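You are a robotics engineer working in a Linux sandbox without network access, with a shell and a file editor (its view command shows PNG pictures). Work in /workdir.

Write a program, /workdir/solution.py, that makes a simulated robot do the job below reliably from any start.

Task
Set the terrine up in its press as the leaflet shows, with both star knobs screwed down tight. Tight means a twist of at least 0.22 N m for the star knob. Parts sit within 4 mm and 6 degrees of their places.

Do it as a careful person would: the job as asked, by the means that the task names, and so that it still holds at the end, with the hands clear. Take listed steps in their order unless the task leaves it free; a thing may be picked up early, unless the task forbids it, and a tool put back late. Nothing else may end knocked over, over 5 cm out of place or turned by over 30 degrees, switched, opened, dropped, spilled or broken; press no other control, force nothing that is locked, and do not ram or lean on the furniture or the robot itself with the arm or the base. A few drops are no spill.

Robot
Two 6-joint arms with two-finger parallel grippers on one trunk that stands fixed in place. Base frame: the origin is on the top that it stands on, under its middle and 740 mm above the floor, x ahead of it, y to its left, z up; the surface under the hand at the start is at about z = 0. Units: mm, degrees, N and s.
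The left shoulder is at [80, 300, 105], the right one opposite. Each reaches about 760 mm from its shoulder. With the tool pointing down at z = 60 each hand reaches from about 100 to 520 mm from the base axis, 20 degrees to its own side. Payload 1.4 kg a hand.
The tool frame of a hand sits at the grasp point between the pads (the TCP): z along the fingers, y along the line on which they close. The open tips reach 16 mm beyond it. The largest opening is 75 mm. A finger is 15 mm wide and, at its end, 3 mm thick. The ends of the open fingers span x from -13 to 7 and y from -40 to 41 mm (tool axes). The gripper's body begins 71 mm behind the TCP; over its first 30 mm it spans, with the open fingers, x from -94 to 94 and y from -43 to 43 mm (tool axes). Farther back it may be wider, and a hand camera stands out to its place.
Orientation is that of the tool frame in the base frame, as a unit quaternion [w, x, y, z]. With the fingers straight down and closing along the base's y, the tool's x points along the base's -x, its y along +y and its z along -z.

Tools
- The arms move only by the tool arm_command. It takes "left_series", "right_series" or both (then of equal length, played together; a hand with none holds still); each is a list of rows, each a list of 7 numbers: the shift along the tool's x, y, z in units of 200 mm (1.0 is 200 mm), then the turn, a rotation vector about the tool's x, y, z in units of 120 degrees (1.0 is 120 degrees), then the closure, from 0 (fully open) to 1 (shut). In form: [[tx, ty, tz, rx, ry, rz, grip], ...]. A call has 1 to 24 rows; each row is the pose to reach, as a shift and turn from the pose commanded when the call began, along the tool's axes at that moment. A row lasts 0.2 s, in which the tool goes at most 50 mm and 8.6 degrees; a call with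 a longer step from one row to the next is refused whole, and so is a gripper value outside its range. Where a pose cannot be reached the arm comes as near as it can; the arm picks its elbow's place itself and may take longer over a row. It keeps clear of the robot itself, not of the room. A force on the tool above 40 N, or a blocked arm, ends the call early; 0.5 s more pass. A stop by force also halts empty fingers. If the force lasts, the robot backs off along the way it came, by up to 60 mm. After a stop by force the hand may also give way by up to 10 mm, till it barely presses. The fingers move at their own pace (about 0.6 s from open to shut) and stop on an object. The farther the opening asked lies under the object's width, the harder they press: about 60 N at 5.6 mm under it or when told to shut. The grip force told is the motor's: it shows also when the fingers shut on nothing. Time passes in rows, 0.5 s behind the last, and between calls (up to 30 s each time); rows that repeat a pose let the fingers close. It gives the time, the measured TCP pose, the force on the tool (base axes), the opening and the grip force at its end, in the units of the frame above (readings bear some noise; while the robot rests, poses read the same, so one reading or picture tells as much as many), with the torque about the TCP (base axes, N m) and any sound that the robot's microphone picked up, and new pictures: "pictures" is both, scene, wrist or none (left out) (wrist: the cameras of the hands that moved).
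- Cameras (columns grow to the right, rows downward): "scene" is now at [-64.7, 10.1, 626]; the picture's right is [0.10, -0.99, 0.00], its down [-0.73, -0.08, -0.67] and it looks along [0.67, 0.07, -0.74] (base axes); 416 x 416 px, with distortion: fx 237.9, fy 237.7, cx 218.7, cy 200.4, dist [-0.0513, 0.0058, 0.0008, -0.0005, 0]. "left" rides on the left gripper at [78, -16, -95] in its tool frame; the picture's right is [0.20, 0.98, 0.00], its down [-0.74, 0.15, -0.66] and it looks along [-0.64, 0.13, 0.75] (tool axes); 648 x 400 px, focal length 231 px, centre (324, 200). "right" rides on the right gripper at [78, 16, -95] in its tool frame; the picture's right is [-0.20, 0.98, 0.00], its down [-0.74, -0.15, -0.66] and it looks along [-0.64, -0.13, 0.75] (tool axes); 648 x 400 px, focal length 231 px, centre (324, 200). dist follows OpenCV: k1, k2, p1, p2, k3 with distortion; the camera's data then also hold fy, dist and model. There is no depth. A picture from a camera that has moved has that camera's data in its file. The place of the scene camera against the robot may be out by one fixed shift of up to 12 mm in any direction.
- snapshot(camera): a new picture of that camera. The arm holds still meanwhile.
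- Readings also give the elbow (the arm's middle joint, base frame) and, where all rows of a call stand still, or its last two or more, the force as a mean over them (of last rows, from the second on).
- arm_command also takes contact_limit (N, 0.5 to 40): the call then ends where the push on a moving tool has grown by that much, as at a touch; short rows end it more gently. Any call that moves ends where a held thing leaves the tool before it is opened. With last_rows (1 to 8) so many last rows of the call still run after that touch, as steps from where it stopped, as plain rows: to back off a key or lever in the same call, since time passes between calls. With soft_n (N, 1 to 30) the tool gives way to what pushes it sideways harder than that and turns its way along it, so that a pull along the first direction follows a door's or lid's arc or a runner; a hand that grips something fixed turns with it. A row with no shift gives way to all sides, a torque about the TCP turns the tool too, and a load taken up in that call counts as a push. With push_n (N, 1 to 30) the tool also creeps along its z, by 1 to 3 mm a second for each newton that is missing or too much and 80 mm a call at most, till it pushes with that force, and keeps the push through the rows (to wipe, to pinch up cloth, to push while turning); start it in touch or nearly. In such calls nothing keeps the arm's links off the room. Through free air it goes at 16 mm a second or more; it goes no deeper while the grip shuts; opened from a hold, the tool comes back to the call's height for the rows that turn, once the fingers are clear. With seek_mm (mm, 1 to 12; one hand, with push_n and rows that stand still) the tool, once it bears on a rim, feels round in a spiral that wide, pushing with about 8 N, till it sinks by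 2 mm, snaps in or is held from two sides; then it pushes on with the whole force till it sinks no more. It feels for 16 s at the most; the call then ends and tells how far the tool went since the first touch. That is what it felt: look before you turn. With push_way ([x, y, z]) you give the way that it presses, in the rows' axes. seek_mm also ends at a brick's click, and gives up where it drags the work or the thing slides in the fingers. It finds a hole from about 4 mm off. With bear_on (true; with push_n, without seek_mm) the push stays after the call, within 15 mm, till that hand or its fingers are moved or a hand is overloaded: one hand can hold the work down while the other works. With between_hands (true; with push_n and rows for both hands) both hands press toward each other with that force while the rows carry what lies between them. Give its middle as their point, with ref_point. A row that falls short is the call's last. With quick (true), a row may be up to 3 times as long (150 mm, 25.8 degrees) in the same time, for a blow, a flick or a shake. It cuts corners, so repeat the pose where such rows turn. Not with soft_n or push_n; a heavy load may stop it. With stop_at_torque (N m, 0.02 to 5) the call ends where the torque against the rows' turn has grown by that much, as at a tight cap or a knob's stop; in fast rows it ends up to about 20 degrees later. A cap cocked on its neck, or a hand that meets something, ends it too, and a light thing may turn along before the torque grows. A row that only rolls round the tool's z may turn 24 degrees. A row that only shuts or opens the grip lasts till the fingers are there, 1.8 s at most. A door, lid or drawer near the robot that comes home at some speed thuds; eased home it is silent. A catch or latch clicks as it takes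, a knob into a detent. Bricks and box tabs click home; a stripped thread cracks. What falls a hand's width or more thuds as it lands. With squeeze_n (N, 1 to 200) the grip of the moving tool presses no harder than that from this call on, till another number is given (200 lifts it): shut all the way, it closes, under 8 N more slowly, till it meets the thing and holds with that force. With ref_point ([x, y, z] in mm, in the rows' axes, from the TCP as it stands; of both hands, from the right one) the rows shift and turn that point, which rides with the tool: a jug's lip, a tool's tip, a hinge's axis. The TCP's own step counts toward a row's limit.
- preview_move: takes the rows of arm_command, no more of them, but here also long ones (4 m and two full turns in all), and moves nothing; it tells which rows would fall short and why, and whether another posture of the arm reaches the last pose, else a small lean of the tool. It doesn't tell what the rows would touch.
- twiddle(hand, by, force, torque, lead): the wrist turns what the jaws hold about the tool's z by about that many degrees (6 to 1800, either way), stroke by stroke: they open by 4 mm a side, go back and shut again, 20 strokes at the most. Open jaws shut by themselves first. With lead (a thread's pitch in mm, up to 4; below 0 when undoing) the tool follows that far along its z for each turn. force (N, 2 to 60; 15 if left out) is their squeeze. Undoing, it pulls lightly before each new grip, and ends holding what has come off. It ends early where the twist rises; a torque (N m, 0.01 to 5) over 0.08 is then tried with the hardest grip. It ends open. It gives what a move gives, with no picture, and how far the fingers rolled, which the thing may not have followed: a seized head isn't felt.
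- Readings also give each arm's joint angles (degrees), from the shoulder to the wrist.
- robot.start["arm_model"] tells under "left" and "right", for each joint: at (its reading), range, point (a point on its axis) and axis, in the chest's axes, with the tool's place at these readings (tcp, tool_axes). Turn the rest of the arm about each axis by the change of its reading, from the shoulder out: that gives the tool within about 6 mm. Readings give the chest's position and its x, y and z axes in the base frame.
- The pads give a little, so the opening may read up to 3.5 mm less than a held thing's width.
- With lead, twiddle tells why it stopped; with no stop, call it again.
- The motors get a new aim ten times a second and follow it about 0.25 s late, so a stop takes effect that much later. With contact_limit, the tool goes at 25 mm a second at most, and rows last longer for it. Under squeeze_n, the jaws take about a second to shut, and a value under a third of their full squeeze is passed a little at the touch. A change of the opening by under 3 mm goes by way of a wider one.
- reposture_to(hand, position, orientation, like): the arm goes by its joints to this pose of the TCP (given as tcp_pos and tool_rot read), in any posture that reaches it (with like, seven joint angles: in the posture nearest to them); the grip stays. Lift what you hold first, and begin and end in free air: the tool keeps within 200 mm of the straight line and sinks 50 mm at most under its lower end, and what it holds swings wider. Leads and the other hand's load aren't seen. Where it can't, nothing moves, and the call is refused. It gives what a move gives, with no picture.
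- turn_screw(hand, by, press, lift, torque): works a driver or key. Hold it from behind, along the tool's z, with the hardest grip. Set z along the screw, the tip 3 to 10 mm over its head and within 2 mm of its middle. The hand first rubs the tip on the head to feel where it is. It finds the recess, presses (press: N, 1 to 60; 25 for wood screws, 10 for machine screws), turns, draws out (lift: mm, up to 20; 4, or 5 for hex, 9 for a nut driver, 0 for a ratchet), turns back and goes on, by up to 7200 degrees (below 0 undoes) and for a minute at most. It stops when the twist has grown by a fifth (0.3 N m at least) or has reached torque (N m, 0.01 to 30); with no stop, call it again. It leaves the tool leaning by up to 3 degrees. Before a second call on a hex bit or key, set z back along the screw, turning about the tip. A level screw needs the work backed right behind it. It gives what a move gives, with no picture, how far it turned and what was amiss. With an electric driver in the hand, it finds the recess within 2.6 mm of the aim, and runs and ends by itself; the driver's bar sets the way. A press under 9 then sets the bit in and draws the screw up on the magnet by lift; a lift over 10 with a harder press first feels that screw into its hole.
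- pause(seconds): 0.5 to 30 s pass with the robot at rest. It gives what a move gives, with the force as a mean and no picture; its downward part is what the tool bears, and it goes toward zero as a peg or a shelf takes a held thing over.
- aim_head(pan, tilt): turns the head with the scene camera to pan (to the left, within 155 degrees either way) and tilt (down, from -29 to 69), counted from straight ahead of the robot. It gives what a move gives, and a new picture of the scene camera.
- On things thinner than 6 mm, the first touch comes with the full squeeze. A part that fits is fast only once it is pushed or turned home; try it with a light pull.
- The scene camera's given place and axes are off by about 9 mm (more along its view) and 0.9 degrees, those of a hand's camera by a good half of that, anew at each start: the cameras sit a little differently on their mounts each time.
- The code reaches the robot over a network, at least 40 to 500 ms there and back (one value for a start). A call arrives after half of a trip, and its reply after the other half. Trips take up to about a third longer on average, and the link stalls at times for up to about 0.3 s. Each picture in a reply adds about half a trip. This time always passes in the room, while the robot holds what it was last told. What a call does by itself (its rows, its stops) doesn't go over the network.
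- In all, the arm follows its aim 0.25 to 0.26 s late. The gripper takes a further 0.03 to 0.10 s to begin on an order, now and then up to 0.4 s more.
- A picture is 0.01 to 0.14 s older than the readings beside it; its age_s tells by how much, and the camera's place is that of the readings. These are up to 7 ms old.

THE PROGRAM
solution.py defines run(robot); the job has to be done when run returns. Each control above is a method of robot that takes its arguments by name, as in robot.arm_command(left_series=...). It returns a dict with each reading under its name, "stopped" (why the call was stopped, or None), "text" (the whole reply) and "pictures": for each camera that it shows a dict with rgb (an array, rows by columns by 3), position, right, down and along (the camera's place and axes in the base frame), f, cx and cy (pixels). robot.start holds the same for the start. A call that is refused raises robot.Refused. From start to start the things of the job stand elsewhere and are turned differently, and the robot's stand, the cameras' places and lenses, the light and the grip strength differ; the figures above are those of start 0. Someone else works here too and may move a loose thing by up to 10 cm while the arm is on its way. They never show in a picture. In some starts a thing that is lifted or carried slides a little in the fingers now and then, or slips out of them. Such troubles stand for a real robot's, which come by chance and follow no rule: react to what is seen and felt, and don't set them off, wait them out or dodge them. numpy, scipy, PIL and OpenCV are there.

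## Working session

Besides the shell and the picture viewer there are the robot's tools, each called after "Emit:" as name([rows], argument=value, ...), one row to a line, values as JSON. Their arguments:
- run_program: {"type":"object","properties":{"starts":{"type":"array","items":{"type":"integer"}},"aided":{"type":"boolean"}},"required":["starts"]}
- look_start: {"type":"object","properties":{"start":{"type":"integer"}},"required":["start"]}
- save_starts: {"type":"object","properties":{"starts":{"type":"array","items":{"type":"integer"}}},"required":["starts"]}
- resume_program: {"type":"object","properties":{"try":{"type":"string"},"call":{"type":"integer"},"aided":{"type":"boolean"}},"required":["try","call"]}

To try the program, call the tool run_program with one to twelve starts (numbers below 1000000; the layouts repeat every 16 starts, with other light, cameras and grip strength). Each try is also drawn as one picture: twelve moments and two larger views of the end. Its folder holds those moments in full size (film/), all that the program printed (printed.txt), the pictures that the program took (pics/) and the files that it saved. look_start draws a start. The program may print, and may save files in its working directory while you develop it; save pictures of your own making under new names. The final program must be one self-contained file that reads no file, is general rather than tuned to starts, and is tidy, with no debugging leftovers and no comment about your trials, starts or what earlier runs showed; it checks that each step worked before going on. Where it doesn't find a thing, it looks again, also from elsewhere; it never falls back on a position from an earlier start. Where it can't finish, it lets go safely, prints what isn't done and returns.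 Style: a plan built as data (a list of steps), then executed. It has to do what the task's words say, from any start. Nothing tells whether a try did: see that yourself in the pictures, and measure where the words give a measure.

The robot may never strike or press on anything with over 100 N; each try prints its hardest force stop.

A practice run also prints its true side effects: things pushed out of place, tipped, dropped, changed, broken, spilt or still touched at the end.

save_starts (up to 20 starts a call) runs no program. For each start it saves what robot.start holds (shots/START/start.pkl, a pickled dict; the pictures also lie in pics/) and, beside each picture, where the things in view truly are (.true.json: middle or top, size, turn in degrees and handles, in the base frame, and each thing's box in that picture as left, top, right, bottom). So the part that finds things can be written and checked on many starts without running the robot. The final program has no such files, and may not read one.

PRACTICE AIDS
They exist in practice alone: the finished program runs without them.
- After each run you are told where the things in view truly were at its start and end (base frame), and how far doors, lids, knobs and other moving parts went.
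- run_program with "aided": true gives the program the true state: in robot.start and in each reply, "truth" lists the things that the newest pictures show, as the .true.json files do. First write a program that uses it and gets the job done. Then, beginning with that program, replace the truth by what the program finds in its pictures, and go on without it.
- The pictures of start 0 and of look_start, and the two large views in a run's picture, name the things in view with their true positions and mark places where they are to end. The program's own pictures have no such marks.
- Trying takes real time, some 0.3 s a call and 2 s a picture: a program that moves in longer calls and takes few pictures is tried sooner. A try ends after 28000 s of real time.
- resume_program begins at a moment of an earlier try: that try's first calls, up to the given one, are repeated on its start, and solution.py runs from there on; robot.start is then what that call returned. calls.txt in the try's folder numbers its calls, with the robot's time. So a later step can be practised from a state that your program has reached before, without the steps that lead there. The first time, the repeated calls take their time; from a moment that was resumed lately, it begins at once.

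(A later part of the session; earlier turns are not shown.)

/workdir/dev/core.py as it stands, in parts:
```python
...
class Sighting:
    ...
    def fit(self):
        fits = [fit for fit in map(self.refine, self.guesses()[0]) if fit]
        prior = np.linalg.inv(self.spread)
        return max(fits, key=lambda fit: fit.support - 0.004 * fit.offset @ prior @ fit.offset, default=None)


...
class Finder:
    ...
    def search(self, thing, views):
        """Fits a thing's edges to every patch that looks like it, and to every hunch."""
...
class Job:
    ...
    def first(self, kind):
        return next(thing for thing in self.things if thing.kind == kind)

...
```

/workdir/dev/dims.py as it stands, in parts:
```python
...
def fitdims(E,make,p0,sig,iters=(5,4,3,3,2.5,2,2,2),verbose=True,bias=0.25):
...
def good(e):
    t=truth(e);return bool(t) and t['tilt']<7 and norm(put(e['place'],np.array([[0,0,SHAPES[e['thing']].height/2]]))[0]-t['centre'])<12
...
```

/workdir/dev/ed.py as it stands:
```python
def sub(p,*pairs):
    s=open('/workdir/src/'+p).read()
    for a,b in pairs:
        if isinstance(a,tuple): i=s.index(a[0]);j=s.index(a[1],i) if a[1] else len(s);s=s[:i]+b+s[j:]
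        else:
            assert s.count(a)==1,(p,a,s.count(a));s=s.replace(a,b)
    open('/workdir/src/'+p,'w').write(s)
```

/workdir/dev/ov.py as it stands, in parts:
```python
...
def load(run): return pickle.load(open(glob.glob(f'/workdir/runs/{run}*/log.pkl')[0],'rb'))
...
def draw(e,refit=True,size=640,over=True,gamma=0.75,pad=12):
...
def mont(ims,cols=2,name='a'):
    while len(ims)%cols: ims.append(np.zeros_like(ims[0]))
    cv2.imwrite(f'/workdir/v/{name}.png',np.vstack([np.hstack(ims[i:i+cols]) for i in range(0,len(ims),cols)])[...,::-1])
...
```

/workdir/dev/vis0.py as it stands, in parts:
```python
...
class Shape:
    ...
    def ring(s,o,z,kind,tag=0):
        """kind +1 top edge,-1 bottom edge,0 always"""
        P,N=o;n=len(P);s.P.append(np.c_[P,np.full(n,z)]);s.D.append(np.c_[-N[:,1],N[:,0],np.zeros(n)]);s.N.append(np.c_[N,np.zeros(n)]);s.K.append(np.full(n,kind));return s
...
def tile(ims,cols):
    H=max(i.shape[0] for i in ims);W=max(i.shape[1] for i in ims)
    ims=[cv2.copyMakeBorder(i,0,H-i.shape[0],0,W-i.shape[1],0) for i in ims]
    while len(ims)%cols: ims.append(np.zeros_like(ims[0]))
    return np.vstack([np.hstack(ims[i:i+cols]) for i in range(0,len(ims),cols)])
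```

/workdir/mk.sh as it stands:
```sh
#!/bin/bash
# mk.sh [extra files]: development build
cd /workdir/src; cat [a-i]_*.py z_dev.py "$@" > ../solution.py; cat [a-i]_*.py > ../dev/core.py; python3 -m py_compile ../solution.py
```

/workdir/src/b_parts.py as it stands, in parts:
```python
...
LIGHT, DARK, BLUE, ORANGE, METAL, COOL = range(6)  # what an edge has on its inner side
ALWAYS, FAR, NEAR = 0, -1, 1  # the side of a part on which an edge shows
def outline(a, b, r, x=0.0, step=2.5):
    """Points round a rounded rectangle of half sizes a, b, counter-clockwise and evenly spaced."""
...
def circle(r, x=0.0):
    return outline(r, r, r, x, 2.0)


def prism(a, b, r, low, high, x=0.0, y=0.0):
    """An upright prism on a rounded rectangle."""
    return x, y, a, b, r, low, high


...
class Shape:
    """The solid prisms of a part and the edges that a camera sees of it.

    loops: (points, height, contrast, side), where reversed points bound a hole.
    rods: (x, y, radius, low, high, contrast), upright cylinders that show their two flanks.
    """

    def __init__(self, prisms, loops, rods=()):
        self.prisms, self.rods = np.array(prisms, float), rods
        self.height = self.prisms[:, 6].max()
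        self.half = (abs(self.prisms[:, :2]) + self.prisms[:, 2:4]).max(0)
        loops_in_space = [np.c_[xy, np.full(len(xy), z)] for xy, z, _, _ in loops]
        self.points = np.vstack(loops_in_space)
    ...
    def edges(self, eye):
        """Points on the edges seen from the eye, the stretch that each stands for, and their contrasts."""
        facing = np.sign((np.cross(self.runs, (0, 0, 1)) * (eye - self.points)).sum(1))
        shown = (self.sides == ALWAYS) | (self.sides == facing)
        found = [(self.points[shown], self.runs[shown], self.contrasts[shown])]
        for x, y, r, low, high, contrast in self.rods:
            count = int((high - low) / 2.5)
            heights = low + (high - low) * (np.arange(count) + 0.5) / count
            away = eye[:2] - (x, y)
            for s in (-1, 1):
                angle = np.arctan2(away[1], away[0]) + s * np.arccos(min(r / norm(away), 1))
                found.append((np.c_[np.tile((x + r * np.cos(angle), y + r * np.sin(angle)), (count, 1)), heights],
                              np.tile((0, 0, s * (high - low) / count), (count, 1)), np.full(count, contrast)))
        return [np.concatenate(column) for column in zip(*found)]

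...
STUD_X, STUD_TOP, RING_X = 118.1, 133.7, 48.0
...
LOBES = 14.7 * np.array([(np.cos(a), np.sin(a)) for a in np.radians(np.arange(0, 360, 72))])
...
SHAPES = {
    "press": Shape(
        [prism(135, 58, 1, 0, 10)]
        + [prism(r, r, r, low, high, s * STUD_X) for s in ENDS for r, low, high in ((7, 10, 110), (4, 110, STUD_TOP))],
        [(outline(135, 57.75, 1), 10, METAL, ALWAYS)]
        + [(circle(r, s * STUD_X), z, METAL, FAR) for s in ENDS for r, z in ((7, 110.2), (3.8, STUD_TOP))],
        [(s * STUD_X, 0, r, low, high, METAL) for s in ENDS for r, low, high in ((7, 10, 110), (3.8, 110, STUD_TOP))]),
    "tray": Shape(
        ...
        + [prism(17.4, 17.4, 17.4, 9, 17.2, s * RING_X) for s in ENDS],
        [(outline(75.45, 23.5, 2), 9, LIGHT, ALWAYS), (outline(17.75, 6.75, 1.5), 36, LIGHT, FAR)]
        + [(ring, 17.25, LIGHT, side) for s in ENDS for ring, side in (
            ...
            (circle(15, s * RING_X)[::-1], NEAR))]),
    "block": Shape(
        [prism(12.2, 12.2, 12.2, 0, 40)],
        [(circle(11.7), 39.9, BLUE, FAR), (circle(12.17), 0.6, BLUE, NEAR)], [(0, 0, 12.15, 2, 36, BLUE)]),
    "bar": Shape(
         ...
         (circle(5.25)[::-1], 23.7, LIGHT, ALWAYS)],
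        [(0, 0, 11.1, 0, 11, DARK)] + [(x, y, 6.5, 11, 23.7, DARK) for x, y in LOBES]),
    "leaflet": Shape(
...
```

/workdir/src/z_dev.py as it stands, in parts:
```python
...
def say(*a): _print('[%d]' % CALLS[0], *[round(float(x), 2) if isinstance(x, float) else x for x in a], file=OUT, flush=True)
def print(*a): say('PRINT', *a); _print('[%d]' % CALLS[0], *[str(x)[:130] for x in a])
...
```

View /workdir/v/a.png

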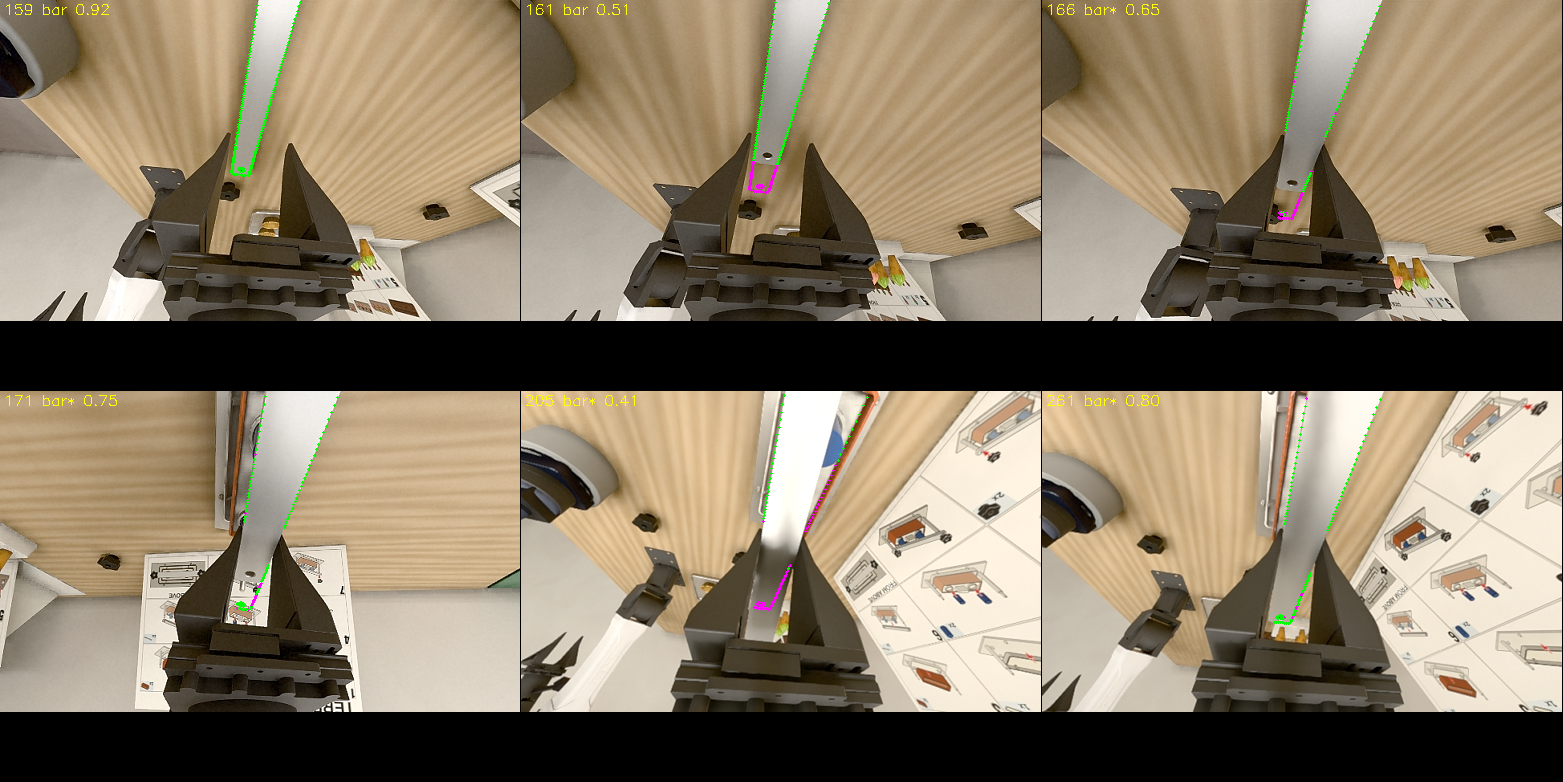

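```bash
cd /workdir; awk -F'[][]' '$2>=395 && $2<=450' runs/018_start48/say.txt | grep -v "obs head" | cut -c1-170 | head -70
```

```text
[395]    obs right knob OK s0.75 l290 [ 0.3 -1.9 -0.7 -0.  -0.1  0.7] wide s0.76 at [407.7 -91.8  11.8] err [ 2.7  1.2 -0.2] yaw -0.1 tilt 0
[401]    obs right knob* OK s0.74 l229 [-0.5 -1.7 -0.1 -0.1 -0.6  0.3] wide s0.75 at [402.6 -92.5  36.3] err [4.6 0.5 0.3] yaw 0.3 tilt 0
[403]    obs right press OK s0.78 l289 [-0.1 -0.3  0.  -0.  -0.1  0.1] wide s0.77 at [380.9  17.9  66.9] err [ 0.9  0.9 -0.1] yaw -0.1 tilt 0
[403]    obs right knob* OK s0.83 l228 [-0.2 -0.2 -0.2  0.1 -0.1 -0. ] wide s0.83 at [259.8  19.8 160.7] err [ 0.8  3.8 -1.3] yaw 0.8 tilt 0
[404]       mv insert.settle.glide [-1.6 -2.8  8.2 -0.7  0.3  0. ] F [1.0, 1.2, 1.4] w 40.7
[405]       mv insert.settle.glide [-0.2 -1.1 10.4 -0.2  0.2 -0.1] F [-2.6, -3.0, -1.5] w 40.7
[406]    obs right press OK s0.85 l267 [ 1.4 -1.   0.3  0.  -0.1 -0.1] wide s0.85 at [380.9  18.   66.9] err [ 0.9  1.  -0.1] yaw -0.1 tilt 0
[406]    obs right knob* OK s0.82 l228 [-0.2 -0.1 -0.1  0.1  0.1 -0. ] wide s0.83 at [261.2  22.7 152.4] err [ 1.2  3.7 -1.6] yaw -0.2 tilt 1
[407]       mv insert.settle.glide [-1.5 -3.   4.4 -0.7  0.3 -0.1] F [2.0, 3.6, 0.7] w 40.7
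[408]       mv insert.settle.glide [-1.6 -2.6  4.5 -0.6  0.5  0. ] F [-1.4, -0.5, -1.9] w 40.7
[409]       mv insert.settle.glide [ 0.3  1.1 10.4  0.4 -0.3  0.1] F [-1.0, -2.9, -1.4] w 40.7
[410]       mv insert.settle.glide [-1.  -2.   6.2 -0.4  0.2 -0.1] F [2.1, 2.3, 1.8] w 40.7
[411]       mv insert.settle.glide [-1.1 -0.8  7.3 -0.3  0.3 -0. ] F [-2.3, -2.9, -3.1] w 40.7
[412]       mv insert.bites.glide [-1.6 -3.7  3.1 -0.4  0.  -0.1] F [1.8, 2.6, 1.1] w 40.7
[414]       mv insert.bites.wiggle [-1.9 -3.   2.1 -0.3 -0.2 -0. ] F [-2.1, -3.5, -0.1] w 40.7
[415]       mv fasten.insert.bites [ -0.8   0.4   2.    0.5  -0.  -89.5] F [-1.1, -3.1, 1.2] w 40.7
[416]       mv insert.bites.glide [ -2.1  -3.7   8.2  -0.3  -0.3 -90.1] F [-2.0, -3.0, -2.3] w 40.7
[417]       mv fasten.insert.glide [ -4.1  -6.6   9.3  -1.1  -0.4 -90.2] F [-0.6, 0.4, -0.8] w 40.7
[417]    ASIDE [-0.6 -0.1  0.   0.   0.   0. ]
[418]       mv insert.settle.glide [-2.8 -3.6 11.9 -0.3  0.  -0.3] F [-1.7, -1.8, -2.1] w 40.7
[419]       mv insert.settle.glide [-1.   0.5 10.5 -0.2  0.1  0.2] F [-2.5, -2.3, -2.2] w 40.7
[420]    obs right press OK s0.83 l261 [ 1.1 -0.7  0.1 -0.  -0.1 -0. ] wide s0.81 at [380.9  18.   66.9] err [ 0.9  1.  -0.1] yaw -0.1 tilt 0
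[420]    obs right knob* OK s0.82 l227 [-0.   0.  -0.1  0.1 -0.  -0.1] wide s0.82 at [260.9  23.8 152.5] err [ 0.9  3.8 -1.5] yaw -0.0 tilt 1
[421]       mv insert.settle.glide [-2.  -2.3  9.6 -0.   0.   0. ] F [2.3, 3.2, 1.2] w 40.7
[422]       mv insert.settle.glide [-0.6 -1.2  9.6  0.3 -0.2 -0. ] F [-0.9, -0.3, -1.4] w 40.7
[423]       mv insert.settle.glide [-2.6 -1.4  7.  -0.5  0.2  0.2] F [-0.8, -1.3, -1.1] w 40.7
[424]       mv insert.settle.glide [-1.2 -0.6  8.  -0.1  0.4 -0.1] F [-1.9, -2.1, -2.4] w 40.7
[425]       mv insert.bites.glide [-3.  -2.5  3.2 -0.2 -0.1  0.1] F [2.6, 3.4, 2.1] w 40.7
[427]       mv insert.bites.wiggle [-3.3 -2.4  2.  -0.2 -0.2  0.3] F [-2.7, -3.6, -0.9] w 40.7
[428]       mv fasten.insert.bites [ -1.1   0.7   1.9   0.8   0.1 -89.9] F [-0.8, -2.6, 0.7] w 40.7
[429]       mv insert.bites.glide [ -2.7  -2.9   8.9  -0.3   0.1 -90. ] F [0.3, -1.2, -1.0] w 40.7
[430]       mv fasten.insert.glide [ -4.8  -5.    8.5  -0.9  -0.2 -90. ] F [-1.2, -2.3, -2.2] w 40.7
[430]    ASIDE [-0.6  0.   0.   0.   0.   0. ]
[431]       mv insert.settle.glide [-4.3 -3.1 11.4 -0.3 -0.  -0.2] F [-3.3, -3.0, -2.9] w 40.7
[432]       mv insert.settle.glide [ 0.   0.4 11.7 -0.2 -0.1 -0. ] F [-2.0, -2.5, -2.0] w 40.7
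[433]    obs right press OK s0.81 l266 [ 1.2 -0.9  0.2 -0.  -0.1 -0.1] wide s0.84 at [381.   18.   66.9] err [ 1.   1.  -0.1] yaw -0.1 tilt 0
[433]    obs right knob* OK s0.81 l227 [-0.1  0.  -0.1  0.   0.  -0.1] wide s0.82 at [262.1  23.8 153.7] err [ 1.1  3.8 -1.3] yaw -0.2 tilt 1
[434]       mv insert.settle.glide [-3.  -2.9  8.8 -0.2  0.1  0.1] F [0.5, 2.6, 1.0] w 40.7
[435]       mv insert.settle.glide [-0.9 -0.5  8.7  0.1 -0.1  0. ] F [-3.8, -4.3, -3.5] w 40.7
[436]       mv insert.bites.glide [-2.8 -2.7  2.1 -0.4  0.4  0. ] F [1.9, 2.8, 4.3] w 40.7
[438]       mv insert.bites.wiggle [-3.8 -2.5  1.9 -0.2 -0.  -0. ] F [-2.4, -3.2, 0.2] w 40.7
[439]       mv fasten.insert.bites [ -1.1   0.8   2.1   0.8   0.1 -89.9] F [-1.2, -2.4, -0.3] w 40.7
[440]       mv insert.bites.glide [ -2.9  -3.9   8.   -0.5   0.1 -90. ] F [-2.4, -2.9, -1.8] w 40.7
[441]       mv fasten.insert.glide [ -5.   -6.7   8.4  -1.3  -0.2 -90. ] F [-0.2, 0.3, -1.4] w 40.7
[441]    ASIDE [-0.6  0.   0.   0.   0.   0. ]
[442]       mv insert.settle.glide [-3.7 -3.3 11.4 -0.5  0.3 -0.2] F [-2.5, -3.0, -2.3] w 40.7
[443]       mv insert.settle.glide [-1.3 -0.5 11.2 -0.1  0.2  0.2] F [-0.9, -1.8, -2.4] w 40.7
[444]    obs right press OK s0.84 l257 [ 1.1 -0.4 -0.1 -0.  -0.1 -0. ] wide s0.81 at [381.   18.   66.9] err [ 1.   1.  -0.1] yaw -0.1 tilt 0
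[444]    obs right knob* OK s0.81 l230 [-0.1 -0.  -0.1  0.   0.1 -0.1] wide s0.82 at [260.7  22.6 153.4] err [ 0.7  3.6 -1.6] yaw -0.0 tilt 1
[445]       mv insert.settle.glide [-2.3 -3.   4.4 -0.8  0.2  0.1] F [1.9, 2.3, 1.9] w 40.7
[446]       mv insert.settle.glide [-0.6 -1.2  6.6 -0.2  0.1 -0.1] F [-1.4, -2.1, -1.3] w 40.7
[447]       mv insert.settle.glide [-1.5  1.1  8.5  0.2 -0.   0.2] F [-0.5, -0.1, -2.2] w 40.7
[448]       mv insert.settle.glide [-0.9 -1.   8.4 -0.2  0.1 -0.1] F [-0.3, -0.9, -0.8] w 40.7
[449]       mv insert.settle.glide [-1.3 -0.6  8.3 -0.2  0.1  0.2] F [-0.1, 0.3, 0.1] w 40.7
[450]       mv insert.bites.glide [-2.5 -3.7  2.9 -0.4 -0.  -0.2] F [2.7, 3.7, 1.3] w 40.7
```

```bash
cd /workdir/dev; cat > /tmp/e.py <<'E'
from ed import sub
sub('b_parts.py',
('''    rods: (x, y, radius, low, high, contrast), upright cylinders that show their two flanks.''',
 '''    rods: (points, low, high, contrast), upright prisms that show their two flanks.'''),
(('        for x, y, r, low, high, contrast in self.rods:','        return [np.concatenate(column)'),
'''        for ring, low, high, contrast in self.rods:
            count = int((high - low) / 2.5)
            heights = low + (high - low) * (np.arange(count) + 0.5) / count
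            sight = (ring - eye[:2]) @ (1, 1j)
            bearings = np.angle(sight / sight.mean())
            for s in ENDS if np.ptp(bearings) < 3 else ():
                found.append((np.c_[np.tile(ring[(s * bearings).argmin()], (count, 1)), heights],
                              np.tile((0, 0, s * (high - low) / count), (count, 1)), np.full(count, contrast)))
'''),
('''def prism(a, b, r, low''','''def rod(a, b, r, low, high, contrast, x=0.0, y=0.0):
    return outline(a, b, r, x, 0.5) + (0, y), low, high, contrast


def prism(a, b, r, low'''),
('''    rods: (points, low, high, contrast), upright prisms that show their two flanks.''','''    rods: upright prisms that show their two flanks.'''),
('''[(s * STUD_X, 0, r, low, high, METAL) for s in ENDS for r, low, high in ((7, 10, 110), (3.8, 110, STUD_TOP))]),''',
'''[rod(r, r, r, low, high, METAL, s * STUD_X)
         for s in ENDS for r, low, high in ((7, 10, 110), (3.8, 110, STUD_TOP))]),'''),
('''(circle(12.17), 0.6, BLUE, NEAR)], [(0, 0, 12.15, 2, 36, BLUE)]),''','''(circle(12.17), 0.6, BLUE, NEAR)], [rod(12.15, 12.15, 12.15, 2, 36, BLUE)]),'''),
('''[(0, 0, 11.1, 0, 11, DARK)] + [(x, y, 6.5, 11, 23.7, DARK) for x, y in LOBES]),''','''[rod(11.1, 11.1, 11.1, 0, 11, DARK)] + [rod(6.5, 6.5, 6.5, 11, 23.7, DARK, x, y) for x, y in LOBES]),'''),
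)
E
/workdir/py /tmp/e.py; /workdir/mk.sh
cat > hq.py <<'E'
# quality of fits of held things: scatter of the pose in the hand within one carry, and supports by situation
from dims import *
import os
def allobs(kind):
    f='/tmp/obs_%s.pkl'%kind
    if not os.path.exists(f):
        E=[]
        for d in sorted(glob.glob('/workdir/runs/01[458]_*/log.pkl')):
            for e in pickle.load(open(d,'rb')):
                if e['kind']=='obs' and e['thing']==kind: e['run']=d.split('/')[-2];E.append(e)
        pickle.dump(E,open(f,'wb'))
    return pickle.load(open(f,'rb'))
def carries(E):
    out=[];last=None
    for e in E:
        if e['held']:
            if not(last and last['held'] and last['run']==e['run']): out.append([])
            out[-1].append(e)
        last=e
    return [c[:4] for c in out if len(c)>=3]
def held(C,shape,show=False):
    sc=[];sup=[];first=[]
    for c in C:
        O=[];s=[]
        for e in c:
            e=dict(e,seen=c[0]['seen'],spread=c[0]['spread']*4)
            f=sight(e,shape=shape).fit()
            if f: O.append(f.offset);s.append(f.support)
        O=np.array(O);sc.append(O.std(0,ddof=1));sup+=s;first.append(O.mean(0))
        if show: print(c[0]['run'],c[0]['n'],'mean',O.mean(0),'sd',sc[-1],np.array(s))
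    sc=np.array(sc)
    print('   held scatter rms',np.sqrt((sc**2).mean(0)),'med',np.median(sc,0),'sup %.2f 5%% %.2f'%(np.mean(sup),np.percentile(sup,5)),'| vs grasp',np.sqrt((np.array(first)**2).mean(0)))
def supports(E,shape,tag):
    s=[f.support for e in E if (f:=sight(e,shape=shape).fit()) and f.length>20]
    print('   %s n %d sup %.2f 5%% %.2f min %.2f'%(tag,len(s),np.mean(s),np.percentile(s,5),min(s)))
def report(kind,variants,show=False):
    E=allobs(kind);C=carries(E);G=[e for e in E if e['ok'] and not e['held'] and good(e)]
    sets={'head':[e for e in G if e['h']=='head'][::2],'table':[e for e in G if e['h']!='head' and e['place'][2,3]<5][::2],'seated':[e for e in G if e['h']!='head' and e['place'][2,3]>5][::4]}
    for name,shape in variants.items():
        print(name)
        if C: held(C,shape,show)
        for t,S in sets.items():
            if S: supports(S[:70],shape,t)
E
cat > /tmp/f.py <<'E'
from hq import *
P=SHAPES['plate'].prisms.tolist()
rings=[(ring, 17.25, LIGHT, side) for s in ENDS for ring, side in ((circle(17.47, s * RING_X), ALWAYS), (circle(14.5, s * RING_X)[::-1], FAR),(circle(15, s * RING_X)[::-1], NEAR))]
O=outline(75.45,23.5,2);H=outline(17.75,6.75,1.5)
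body=rod(75.45,23.5,2,0,9,METAL);handle=rod(17.75,6.75,1.5,9,36,METAL);fl=[rod(17.47,17.47,17.47,9,17,METAL,s*RING_X) for s in ENDS]
V={'old':SHAPES['plate'],
'bottom':Shape(P,[(O,9,LIGHT,ALWAYS),(O,0,LIGHT,NEAR),(H,36,LIGHT,FAR)]+rings),
'bottom+rods':Shape(P,[(O,9,LIGHT,ALWAYS),(O,0,LIGHT,NEAR),(H,36,LIGHT,FAR)]+rings,[body,handle]+fl),
'far top, bottom+rods':Shape(P,[(O,9,LIGHT,FAR),(O,0,LIGHT,NEAR),(H,36,LIGHT,FAR)]+rings,[body,handle]+fl),
'metal bottom+rods':Shape(P,[(O,9,LIGHT,NEAR),(O,9,METAL,FAR),(O,0,METAL,NEAR),(H,36,METAL,ALWAYS)]+rings,[body,handle]+fl),
}
report('plate',V)
E
time /workdir/py /tmp/f.py
```

```text
old
   held scatter rms [0.31 0.77 1.39 0.91 0.39 0.23] med [0.12 0.18 0.16 0.34 0.11 0.08] sup 0.58 5% 0.40 | vs grasp [0.5  1.23 2.62 1.07 0.47 0.32]
   head n 31 sup 0.57 5% 0.51 min 0.50
   table n 50 sup 0.69 5% 0.64 min 0.46
   seated n 49 sup 0.72 5% 0.61 min 0.57
bottom
   held scatter rms [0.76 1.34 1.23 1.42 0.72 0.29] med [0.19 0.3  0.4  0.45 0.19 0.16] sup 0.51 5% 0.36 | vs grasp [1.15 1.83 2.54 2.38 0.9  0.35]
   head n 31 sup 0.54 5% 0.45 min 0.41
   table n 50 sup 0.62 5% 0.55 min 0.39
   seated n 49 sup 0.72 5% 0.61 min 0.57
bottom+rods
   held scatter rms [0.6  1.97 1.35 2.06 0.74 0.26] med [0.16 0.22 0.46 0.49 0.15 0.14] sup 0.50 5% 0.33 | vs grasp [0.92 1.13 2.52 1.78 0.75 0.33]
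   head n 31 sup 0.53 5% 0.45 min 0.40
   table n 50 sup 0.61 5% 0.53 min 0.38
   seated n 49 sup 0.71 5% 0.60 min 0.54
far top, bottom+rods
   held scatter rms [0.42 0.55 1.1  1.19 0.53 0.27] med [0.14 0.25 0.47 0.52 0.17 0.12] sup 0.52 5% 0.41 | vs grasp [1.66 1.46 2.48 1.11 0.98 0.35]
   head n 31 sup 0.51 5% 0.45 min 0.43
   table n 50 sup 0.59 5% 0.50 min 0.36
   seated n 49 sup 0.71 5% 0.61 min 0.54
metal bottom+rods
   held scatter rms [0.76 1.05 1.07 1.5  0.66 0.32] med [0.17 0.18 0.29 0.41 0.15 0.14] sup 0.53 5% 0.39 | vs grasp [1.11 1.13 2.61 1.11 0.78 0.28]
   head n 31 sup 0.54 5% 0.45 min 0.40
   table n 50 sup 0.64 5% 0.56 min 0.44
   seated n 49 sup 0.70 5% 0.61 min 0.55
real	2m40.474s
user	2m36.913s
sys	0m2.586s
```

```bash
cd /workdir/dev; cat > /tmp/f.py <<'E'
from hq import *
import core
P=SHAPES['plate'].prisms.tolist()
rings=[(ring, 17.25, LIGHT, side) for s in ENDS for ring, side in ((circle(17.47, s * RING_X), ALWAYS), (circle(14.5, s * RING_X)[::-1], FAR),(circle(15, s * RING_X)[::-1], NEAR))]
O=outline(75.45,23.5,2);H=outline(17.75,6.75,1.5)
body=rod(75.45,23.5,2,0,9,METAL);handle=rod(17.75,6.75,1.5,9,36,METAL);fl=[rod(17.47,17.47,17.47,9,17,METAL,s*RING_X) for s in ENDS]
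SHAPES['plate']=Shape(P,[(O,9,LIGHT,ALWAYS),(O,0,LIGHT,NEAR),(H,36,LIGHT,FAR)]+rings,[body,handle]+fl)
C=carries(allobs('plate'));print(len(C))
ims=[draw(c[i%3],size=500) for i,c in enumerate(C[::3][:12])]
mont([im[:300] for im in ims],3)
E
time /workdir/py /tmp/f.py
```

```text
40
real	0m2.590s
user	0m1.973s
sys	0m0.421s
```

View /workdir/v/a.png

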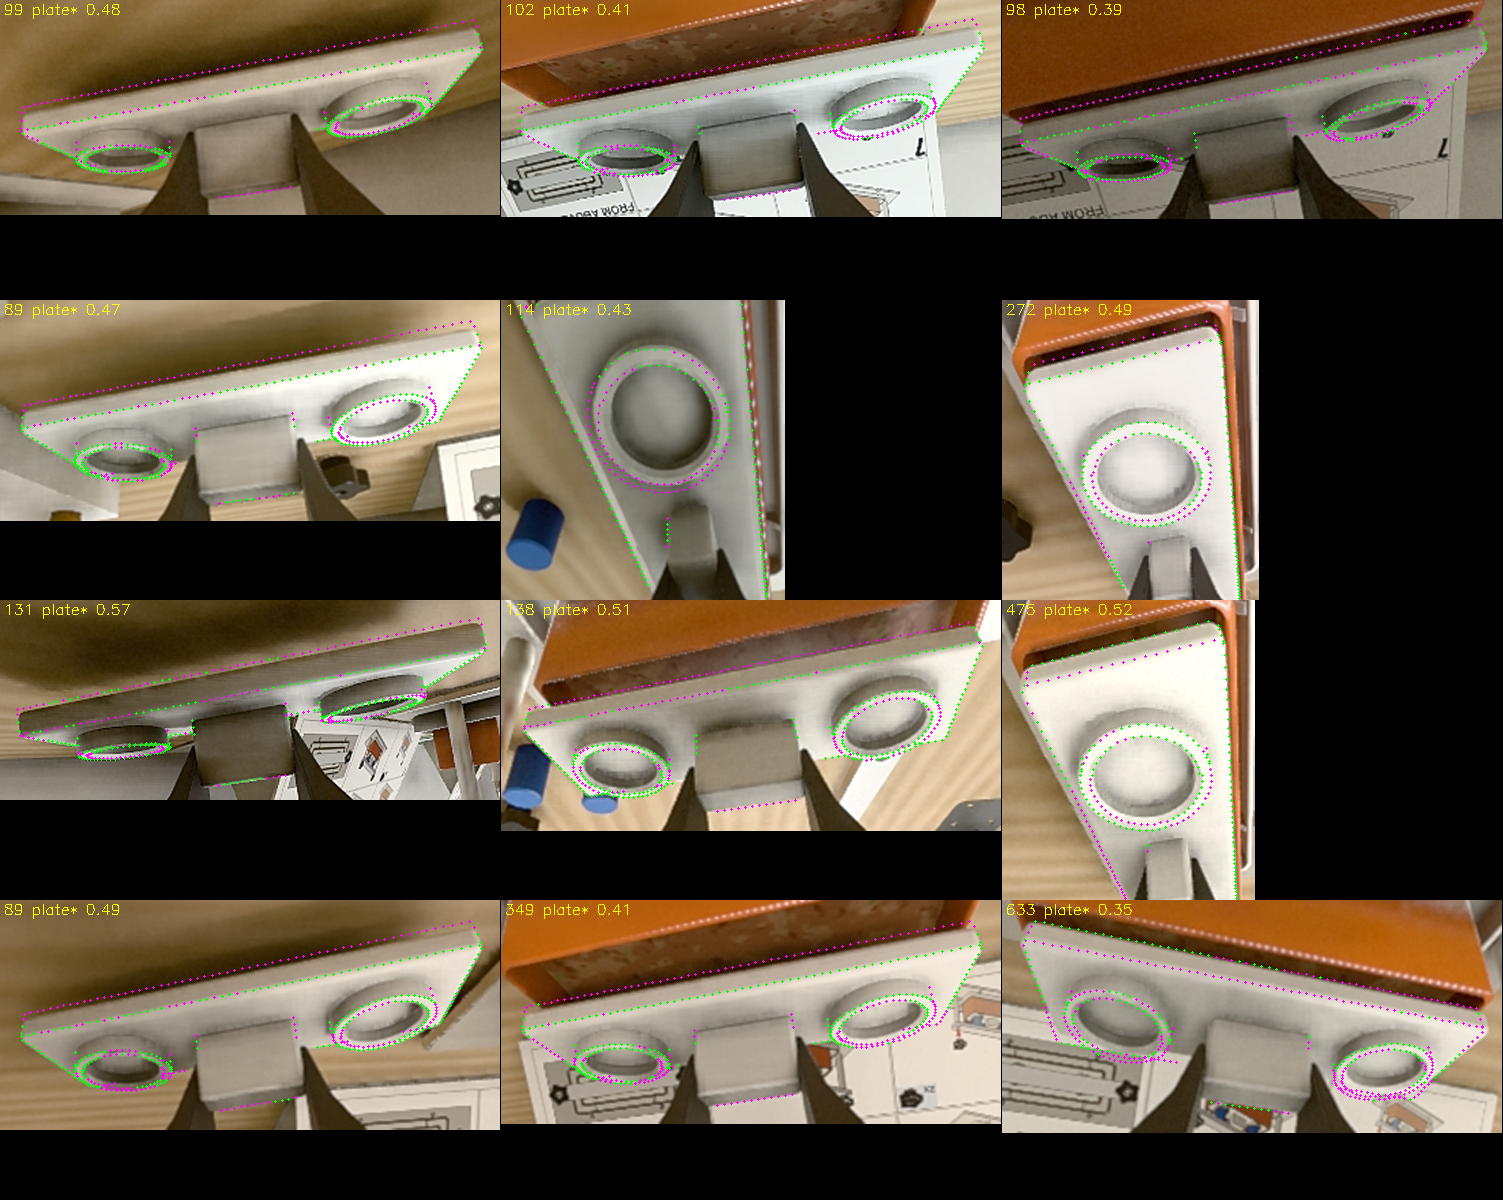

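```bash
cd /workdir/dev; cat > /tmp/f.py <<'E'
from hq import *
P=SHAPES['plate'].prisms.tolist()
def make(a=75.45,b=23.5,top=9,a0=75.45,b0=23.5,z0=2.7,ha=17.75,hb=6.75,hz=36,ro=17.47,rz=17.25,ri=14.5,ri2=15,rx=48):
    rings=[(ring, rz, LIGHT, side) for s in ENDS for ring, side in ((outline(17.47,17.47,17.47,0,2)*ro/17.47+(s*rx,0), ALWAYS), (circle(14.5)[::-1]*ri/14.5+(s*rx,0), FAR),(circle(15)[::-1]*ri2/15+(s*rx,0), NEAR))]
    O=outline(75.45,23.5,2)/(75.45,23.5);H=outline(17.75,6.75,1.5)/(17.75,6.75)
    R=outline(75.45,23.5,2,0,0.5)/(75.45,23.5);R2=outline(17.75,6.75,1.5,0,0.5)/(17.75,6.75)
    return Shape(P,[(O*(a,b),top,LIGHT,ALWAYS),(O*(a0,b0),z0,LIGHT,NEAR),(H*(ha,hb),hz,METAL,FAR)]+rings,[(R*(a,b),3,9,METAL),(R2*(ha,hb),9,35,METAL)])
E=allobs('plate');C=carries(E)
H=[c[i%3] for i,c in enumerate(C) if c[0]['run']!='018_start55' or i%3==0]
G=[e for e in E if e['ok'] and not e['held'] and good(e) and e['h']!='head' and e['place'][2,3]<5][::3]
p0=dict(a=75.45,b=23.5,top=9,a0=75.45,b0=23.5,z0=2.7,ha=17.75,hb=6.75,hz=36,ro=17.47,rz=17.25,ri=14.5,ri2=15,rx=48)
sig=dict(rx=0.02,top=0.02)
for S in (H,G,H+G): fitdims(S,make,p0,sig)
E
time /workdir/py /tmp/f.py
```

```text
34 sup 0.64 min 0.19 a=75.12(0.05) b=23.35(0.03) top=9.00(0.02) a0=75.08(0.05) b0=23.06(0.06) z0=2.38(0.05) ha=17.35(0.07) hb=6.81(0.09) hz=35.83(0.06) ro=17.34(0.03) rz=17.40(0.03) ri=14.47(0.03) ri2=15.05(0.04) rx=48.01(0.02) bias 0.13
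34 sup 0.76 min 0.43 a=75.07(0.05) b=23.16(0.03) top=9.00(0.02) a0=75.12(0.07) b0=23.13(0.06) z0=3.12(0.07) ha=17.46(0.04) hb=6.55(0.05) hz=35.90(0.06) ro=17.16(0.03) rz=17.24(0.03) ri=14.50(0.03) ri2=13.01(0.04) rx=48.02(0.02) bias 0.35
68 sup 0.67 min 0.19 a=75.12(0.04) b=23.29(0.02) top=9.00(0.02) a0=75.08(0.04) b0=22.97(0.04) z0=2.50(0.04) ha=17.52(0.04) hb=6.59(0.05) hz=35.94(0.04) ro=17.30(0.02) rz=17.35(0.03) ri=14.45(0.02) ri2=14.97(0.03) rx=48.03(0.02) bias 0.19
real	0m31.856s
user	0m31.017s
sys	0m0.610s
```

```bash
cd /workdir/dev; cat > /tmp/f.py <<'E'
from hq import *
import sys
P=SHAPES['plate'].prisms.tolist()
rings=[(ring, 17.3, LIGHT, side) for s in ENDS for ring, side in ((circle(17.35, s * RING_X), ALWAYS), (circle(14.5, s * RING_X)[::-1], FAR),(circle(15, s * RING_X)[::-1], NEAR))]
O=outline(75.2,23.3,2);B=outline(75.1,23.1,2);H=outline(17.5,6.65,1.5)
body=rod(75.2,23.3,2,3,9,METAL);handle=rod(17.5,6.65,1.5,9,35,METAL)
V={
'bottom':Shape(P,[(O,9,LIGHT,ALWAYS),(B,2.6,LIGHT,NEAR),(H,35.9,LIGHT,FAR)]+rings),
'bottom+rods':Shape(P,[(O,9,LIGHT,ALWAYS),(B,2.6,LIGHT,NEAR),(H,35.9,METAL,FAR)]+rings,[body,handle]),
'far top, bottom+rods':Shape(P,[(O,9,LIGHT,FAR),(B,2.6,LIGHT,NEAR),(H,35.9,METAL,FAR)]+rings,[body,handle]),
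'metal bottom+rods':Shape(P,[(O,9,LIGHT,NEAR),(O,9,METAL,FAR),(B,2.6,METAL,NEAR),(H,35.9,METAL,FAR)]+rings,[body,handle]),
}
report('plate',dict(list(V.items())[int(sys.argv[1])::2]))
E
/workdir/py /tmp/f.py 0 > /tmp/o0 & /workdir/py /tmp/f.py 1; wait; cat /tmp/o0
```

```text
bottom+rods
   held scatter rms [0.28 0.48 1.26 0.74 0.4  0.2 ] med [0.08 0.12 0.13 0.25 0.1  0.09] sup 0.63 5% 0.52 | vs grasp [0.5  1.19 2.71 1.08 0.51 0.29]
   head n 31 sup 0.58 5% 0.52 min 0.47
   table n 50 sup 0.70 5% 0.64 min 0.44
   seated n 49 sup 0.72 5% 0.60 min 0.59
metal bottom+rods
   held scatter rms [0.19 0.85 1.25 0.51 0.36 0.17] med [0.08 0.12 0.12 0.24 0.08 0.09] sup 0.65 5% 0.53 | vs grasp [0.51 1.13 2.72 0.95 0.5  0.25]
   head n 31 sup 0.58 5% 0.52 min 0.47
   table n 50 sup 0.70 5% 0.64 min 0.46
   seated n 49 sup 0.72 5% 0.60 min 0.58
bottom
   held scatter rms [0.21 0.49 1.36 0.69 0.4  0.27] med [0.08 0.13 0.13 0.28 0.12 0.1 ] sup 0.62 5% 0.50 | vs grasp [0.5  1.32 2.67 0.9  0.52 0.29]
   head n 31 sup 0.58 5% 0.52 min 0.48
   table n 50 sup 0.70 5% 0.65 min 0.44
   seated n 49 sup 0.73 5% 0.61 min 0.59
far top, bottom+rods
   held scatter rms [0.2  0.39 1.2  0.7  0.35 0.18] med [0.08 0.12 0.13 0.16 0.08 0.09] sup 0.65 5% 0.53 | vs grasp [0.52 1.19 2.73 0.95 0.5  0.24]
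   head n 31 sup 0.55 5% 0.50 min 0.48
   table n 50 sup 0.70 5% 0.64 min 0.45
   seated n 49 sup 0.72 5% 0.62 min 0.56
```

```bash
cd /workdir/dev; cat > /tmp/e.py <<'E'
from ed import sub
sub('b_parts.py',
(('''        [(outline(75.45, 23.5, 2), 9, LIGHT, ALWAYS)''','''    "block": Shape('''),
'''        [(outline(75.2, 23.3, 2), 9, LIGHT, NEAR), (outline(75.2, 23.3, 2), 9, METAL, FAR),
         (outline(75.1, 23.1, 2), 2.6, METAL, NEAR), (outline(17.5, 6.65, 1.5), 35.9, METAL, FAR)]
        + [(ring, 17.3, LIGHT, side) for s in ENDS for ring, side in (
            (circle(17.35, s * RING_X), ALWAYS), (circle(14.5, s * RING_X)[::-1], FAR),
            (circle(15, s * RING_X)[::-1], NEAR))],
        [rod(75.2, 23.3, 2, 3, 9, METAL), rod(17.5, 6.65, 1.5, 9, 35, METAL)]),
'''))
E
/workdir/py /tmp/e.py; /workdir/mk.sh
cat > /tmp/f.py <<'E'
from hq import *
import sys
S0=SHAPES['press'];P=S0.prisms.tolist()
def make(a=135,b=57.75,top=10,a0=135,b0=57.75,z0=0,bottom=True):
    O=outline(135,57.75,1)/(135,57.75)
    return Shape(P,[(O*(a,b),top,METAL,ALWAYS)]+[(O*(a0,b0),z0,METAL,NEAR)]*bottom+[(circle(r, s * STUD_X), z, METAL, FAR) for s in ENDS for r, z in ((7, 110.2), (3.8, STUD_TOP))],S0.rods)
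E=allobs('press')
firsts=[e for e in E if e['h']!='head' and e['spread'][0,0]>36 and e['ok']]
print(len(firsts))
if sys.argv[1]=='0':
    G=[e for e in E if e['ok'] and good(e) and e['h']!='head' and e['fit'][3]>500 and e['run']!='018_start55'][::8]
    print(len(G))
    fitdims(G[:70],make,dict(a=135,b=57.75,top=10,a0=135,b0=57.75,z0=0),dict(top=0.02))
for name,sh in [('old',S0),('bottom',make())][int(sys.argv[1]):][:1]:
    bad=0;n=0;sup=[]
    for e in firsts:
        F=[sight(e,shape=sh).fit() for _ in range(4)];best=max(F,key=lambda f:f.support)
        d=[abs(f.offset-best.offset)[3:].max() for f in F];bad+=sum(x>0.7 for x in d);n+=4;sup.append(best.support)
    print(name,'bad',bad,'of',n,'sup %.2f min %.2f'%(np.mean(sup),min(sup)))
E
/workdir/py /tmp/f.py 0 > /tmp/o0 & sleep 15; /workdir/py /tmp/f.py 1; wait; cat /tmp/o0
```

```text
54
bottom bad 13 of 216 sup 0.67 min 0.46
54
57
57 sup 0.74 min 0.55 a=134.86(0.03) b=57.59(0.03) top=10.01(0.02) a0=134.40(0.08) b0=56.61(0.10) z0=-0.96(0.11) bias -0.06
old bad 1 of 216 sup 0.76 min 0.58
```

```bash
cd /workdir; cat > dev/ins.py <<'E'
import glob,re,collections,sys
C=collections.defaultdict(list)
for f in sorted(sum([glob.glob('/workdir/runs/%s*/say.txt'%a) for a in sys.argv[1:]],[])):
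    n=0;kind=None;ins=False
    for l in open(f):
        m=re.search(r'obs \w+ (\w+)\* ',l)
        if m and m[1]!='fingers': kind=m[1]
        if 'ASIDE' in l: n+=1
        if 'insert.sinks' in l or 'insert.bites' in l: ins=True
        if ins and 'release.relax' in l: C[kind].append(n);n=0;ins=False
        if 'PRINT' in l:
            if ins: C[kind].append('F')
            n=0;ins=False
for k,v in C.items(): print(k,dict(collections.Counter(v)))
E
python3 dev/ins.py 014 015 018; cat dev/mockall.sh; cat dev/mock.py | head -60
```

```text
tray {0: 22, 'F': 8, 1: 1}
mould {0: 22}
plate {0: 17, 1: 6, 2: 2, 'F': 10}
block {0: 40, 'F': 1, 1: 1}
bar {0: 18, 1: 2, 'F': 1}
knob {0: 35, 'F': 1, 1: 1}
cd /workdir/dev; (python3 mock.py 0 1 2 3 4 5 6 7 > /tmp/m1 2>&1 & python3 mock.py 8 9 10 11 12 13 14 15 > /tmp/m2 2>&1; wait; cat /tmp/m1 /tmp/m2 | uniq | cut -c1-330 | head -70)
import os;os.environ['OPENBLAS_NUM_THREADS']='1'
import core,pickle,time,sys,json,glob,traceback
from core import *
np.set_printoptions(precision=1, suppress=True, linewidth=200)
NAMES = {'terrine press': 'press', 'drip tray': 'tray', 'terrine mould': 'mould', 'pressing plate': 'plate', 'bridge bar': 'bar', 'pusher block': 'block', 'star knob': 'knob'}
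class Mock:
    class Refused(Exception): pass
    def __init__(s,i):
        s.start=pickle.load(open(f'/workdir/shots/{i}/start.pkl','rb'));s.o=dict(s.start);s.calls=s.rows=s.turns=0
        s.M={h:frame(Rotation.from_quat(np.roll(s.o[h+'_tool_rot'],-1)).as_matrix(),s.o[h+'_tcp_pos']) for h in SIDES}
    def arm_command(s,**k):
        s.calls+=1
        for h in SIDES:
            if h+'_series' in k:
                R=np.array(k[h+'_series']);s.rows+=len(R);P=s.M[h]@twist(R[:,:6]*np.repeat([200,120],3));d=untwist(inv(np.concatenate([s.M[h][None],P[:-1]]))@P)
                if norm(d[:,:3],axis=1).max()>50 or norm(d[:,3:],axis=1).max()>8.6: raise s.Refused('step')
                s.M[h]=P[-1];arm=[a for a in s.job.arms if a.name==h][0]
                q=arm.q
                for qq in backward(SIDES[h],P): qq=qq-arm.sag(qq);q=np.clip(q,qq-deadband(qq),qq+deadband(qq))
                M=forward(SIDES[h],q);s.o[h+'_tcp_pos']=M[:3,3];s.o[h+'_tool_rot']=np.roll(Rotation.from_matrix(M[:3,:3]).as_quat(),1);s.o[h+'_joint angles']=np.insert(q,2,0)
                w=75*(1-R[-1,6]);s.o[h+'_gripper_width']=w if w>0 else s.job.grip.width-0.5
                s.turns+=k.get('squeeze_n',200)<50;s.o[h+'_wrist_torque']=[0,0,0.6*(s.turns%4==3)]
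        return dict(s.o,stopped=None,text='')
    def aim_head(s,**k): return s.start
def layout(i):
    th={}
    for f in glob.glob(f'/workdir/shots/{i}/pics/*.true.json'):
        for t in json.load(open(f))['things']: th[(t['name'],tuple(t['centre']))]=t
    return list(th.values())
def survey(s,step):
    for t in layout(s.i):
        if t['name'] in NAMES:
            th = next((x for x in s.things if x.kind == NAMES[t['name']] and not x.found),None)
            if th: s.belief.assume(th, shift(*t['centre'][:2],0)@turn(Z,t['yaw']), ON_TABLE)
    for th in s.things:
        if not th.found: s.belief.assume(th,shift(300,-330,0),ON_TABLE)
    if hasattr(s,'extra'): s.extra()
Job.survey=survey;Job.look=lambda s,arm,*t,**k:[True]*len(t);Arm.see_fingers=lambda s:0
_b=Descent.bites;Descent.bites=lambda s:_b(s) or True
Job.sits_well=lambda s,th,step:(setattr(th,'pose',shift(step.x,0,step.height)@turn(Z,180*round(yaw_of(th.pose)/180))),True)[1]
_s=Descent.sinks;Descent.sinks=lambda s:_s(s) or True
def wrap(cls, name, after):
    old = getattr(cls, name)
    def new(s, *a, **k):
        r = old(s, *a, **k); after(s, r, *a, **k); return r
    setattr(cls, name, new)
def tilt(c): return round(np.degrees(np.arccos(-c.reach[2,2])))
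wrap(Job,'take',lambda s,r,th,c: print(th.kind,c.arm.name[0],'%.0f/%d'%(c.cost,tilt(c)),end=' | '))
wrap(Planner,'turning',lambda s,c,th: print('turn',c.arm and c.arm.name[0],'%.0f/%d'%(c.cost,c.arm and tilt(c)),end=' | '))
wrap(Planner,'relay',lambda s,r,*a: print('relay %.0f'%r[0],end=' '))
if __name__=='__main__':
  for i in map(int,sys.argv[1:]):
    r=Mock(i);j=r.job=Job(r);j.i=i;t=time.time()
    try: j.run()
    except Exception: print(traceback.format_exc()[-700:])
    print('== start',i,'calls',r.calls,'rows',r.rows,'cpu %.0f'%(time.time()-t),flush=True)
```

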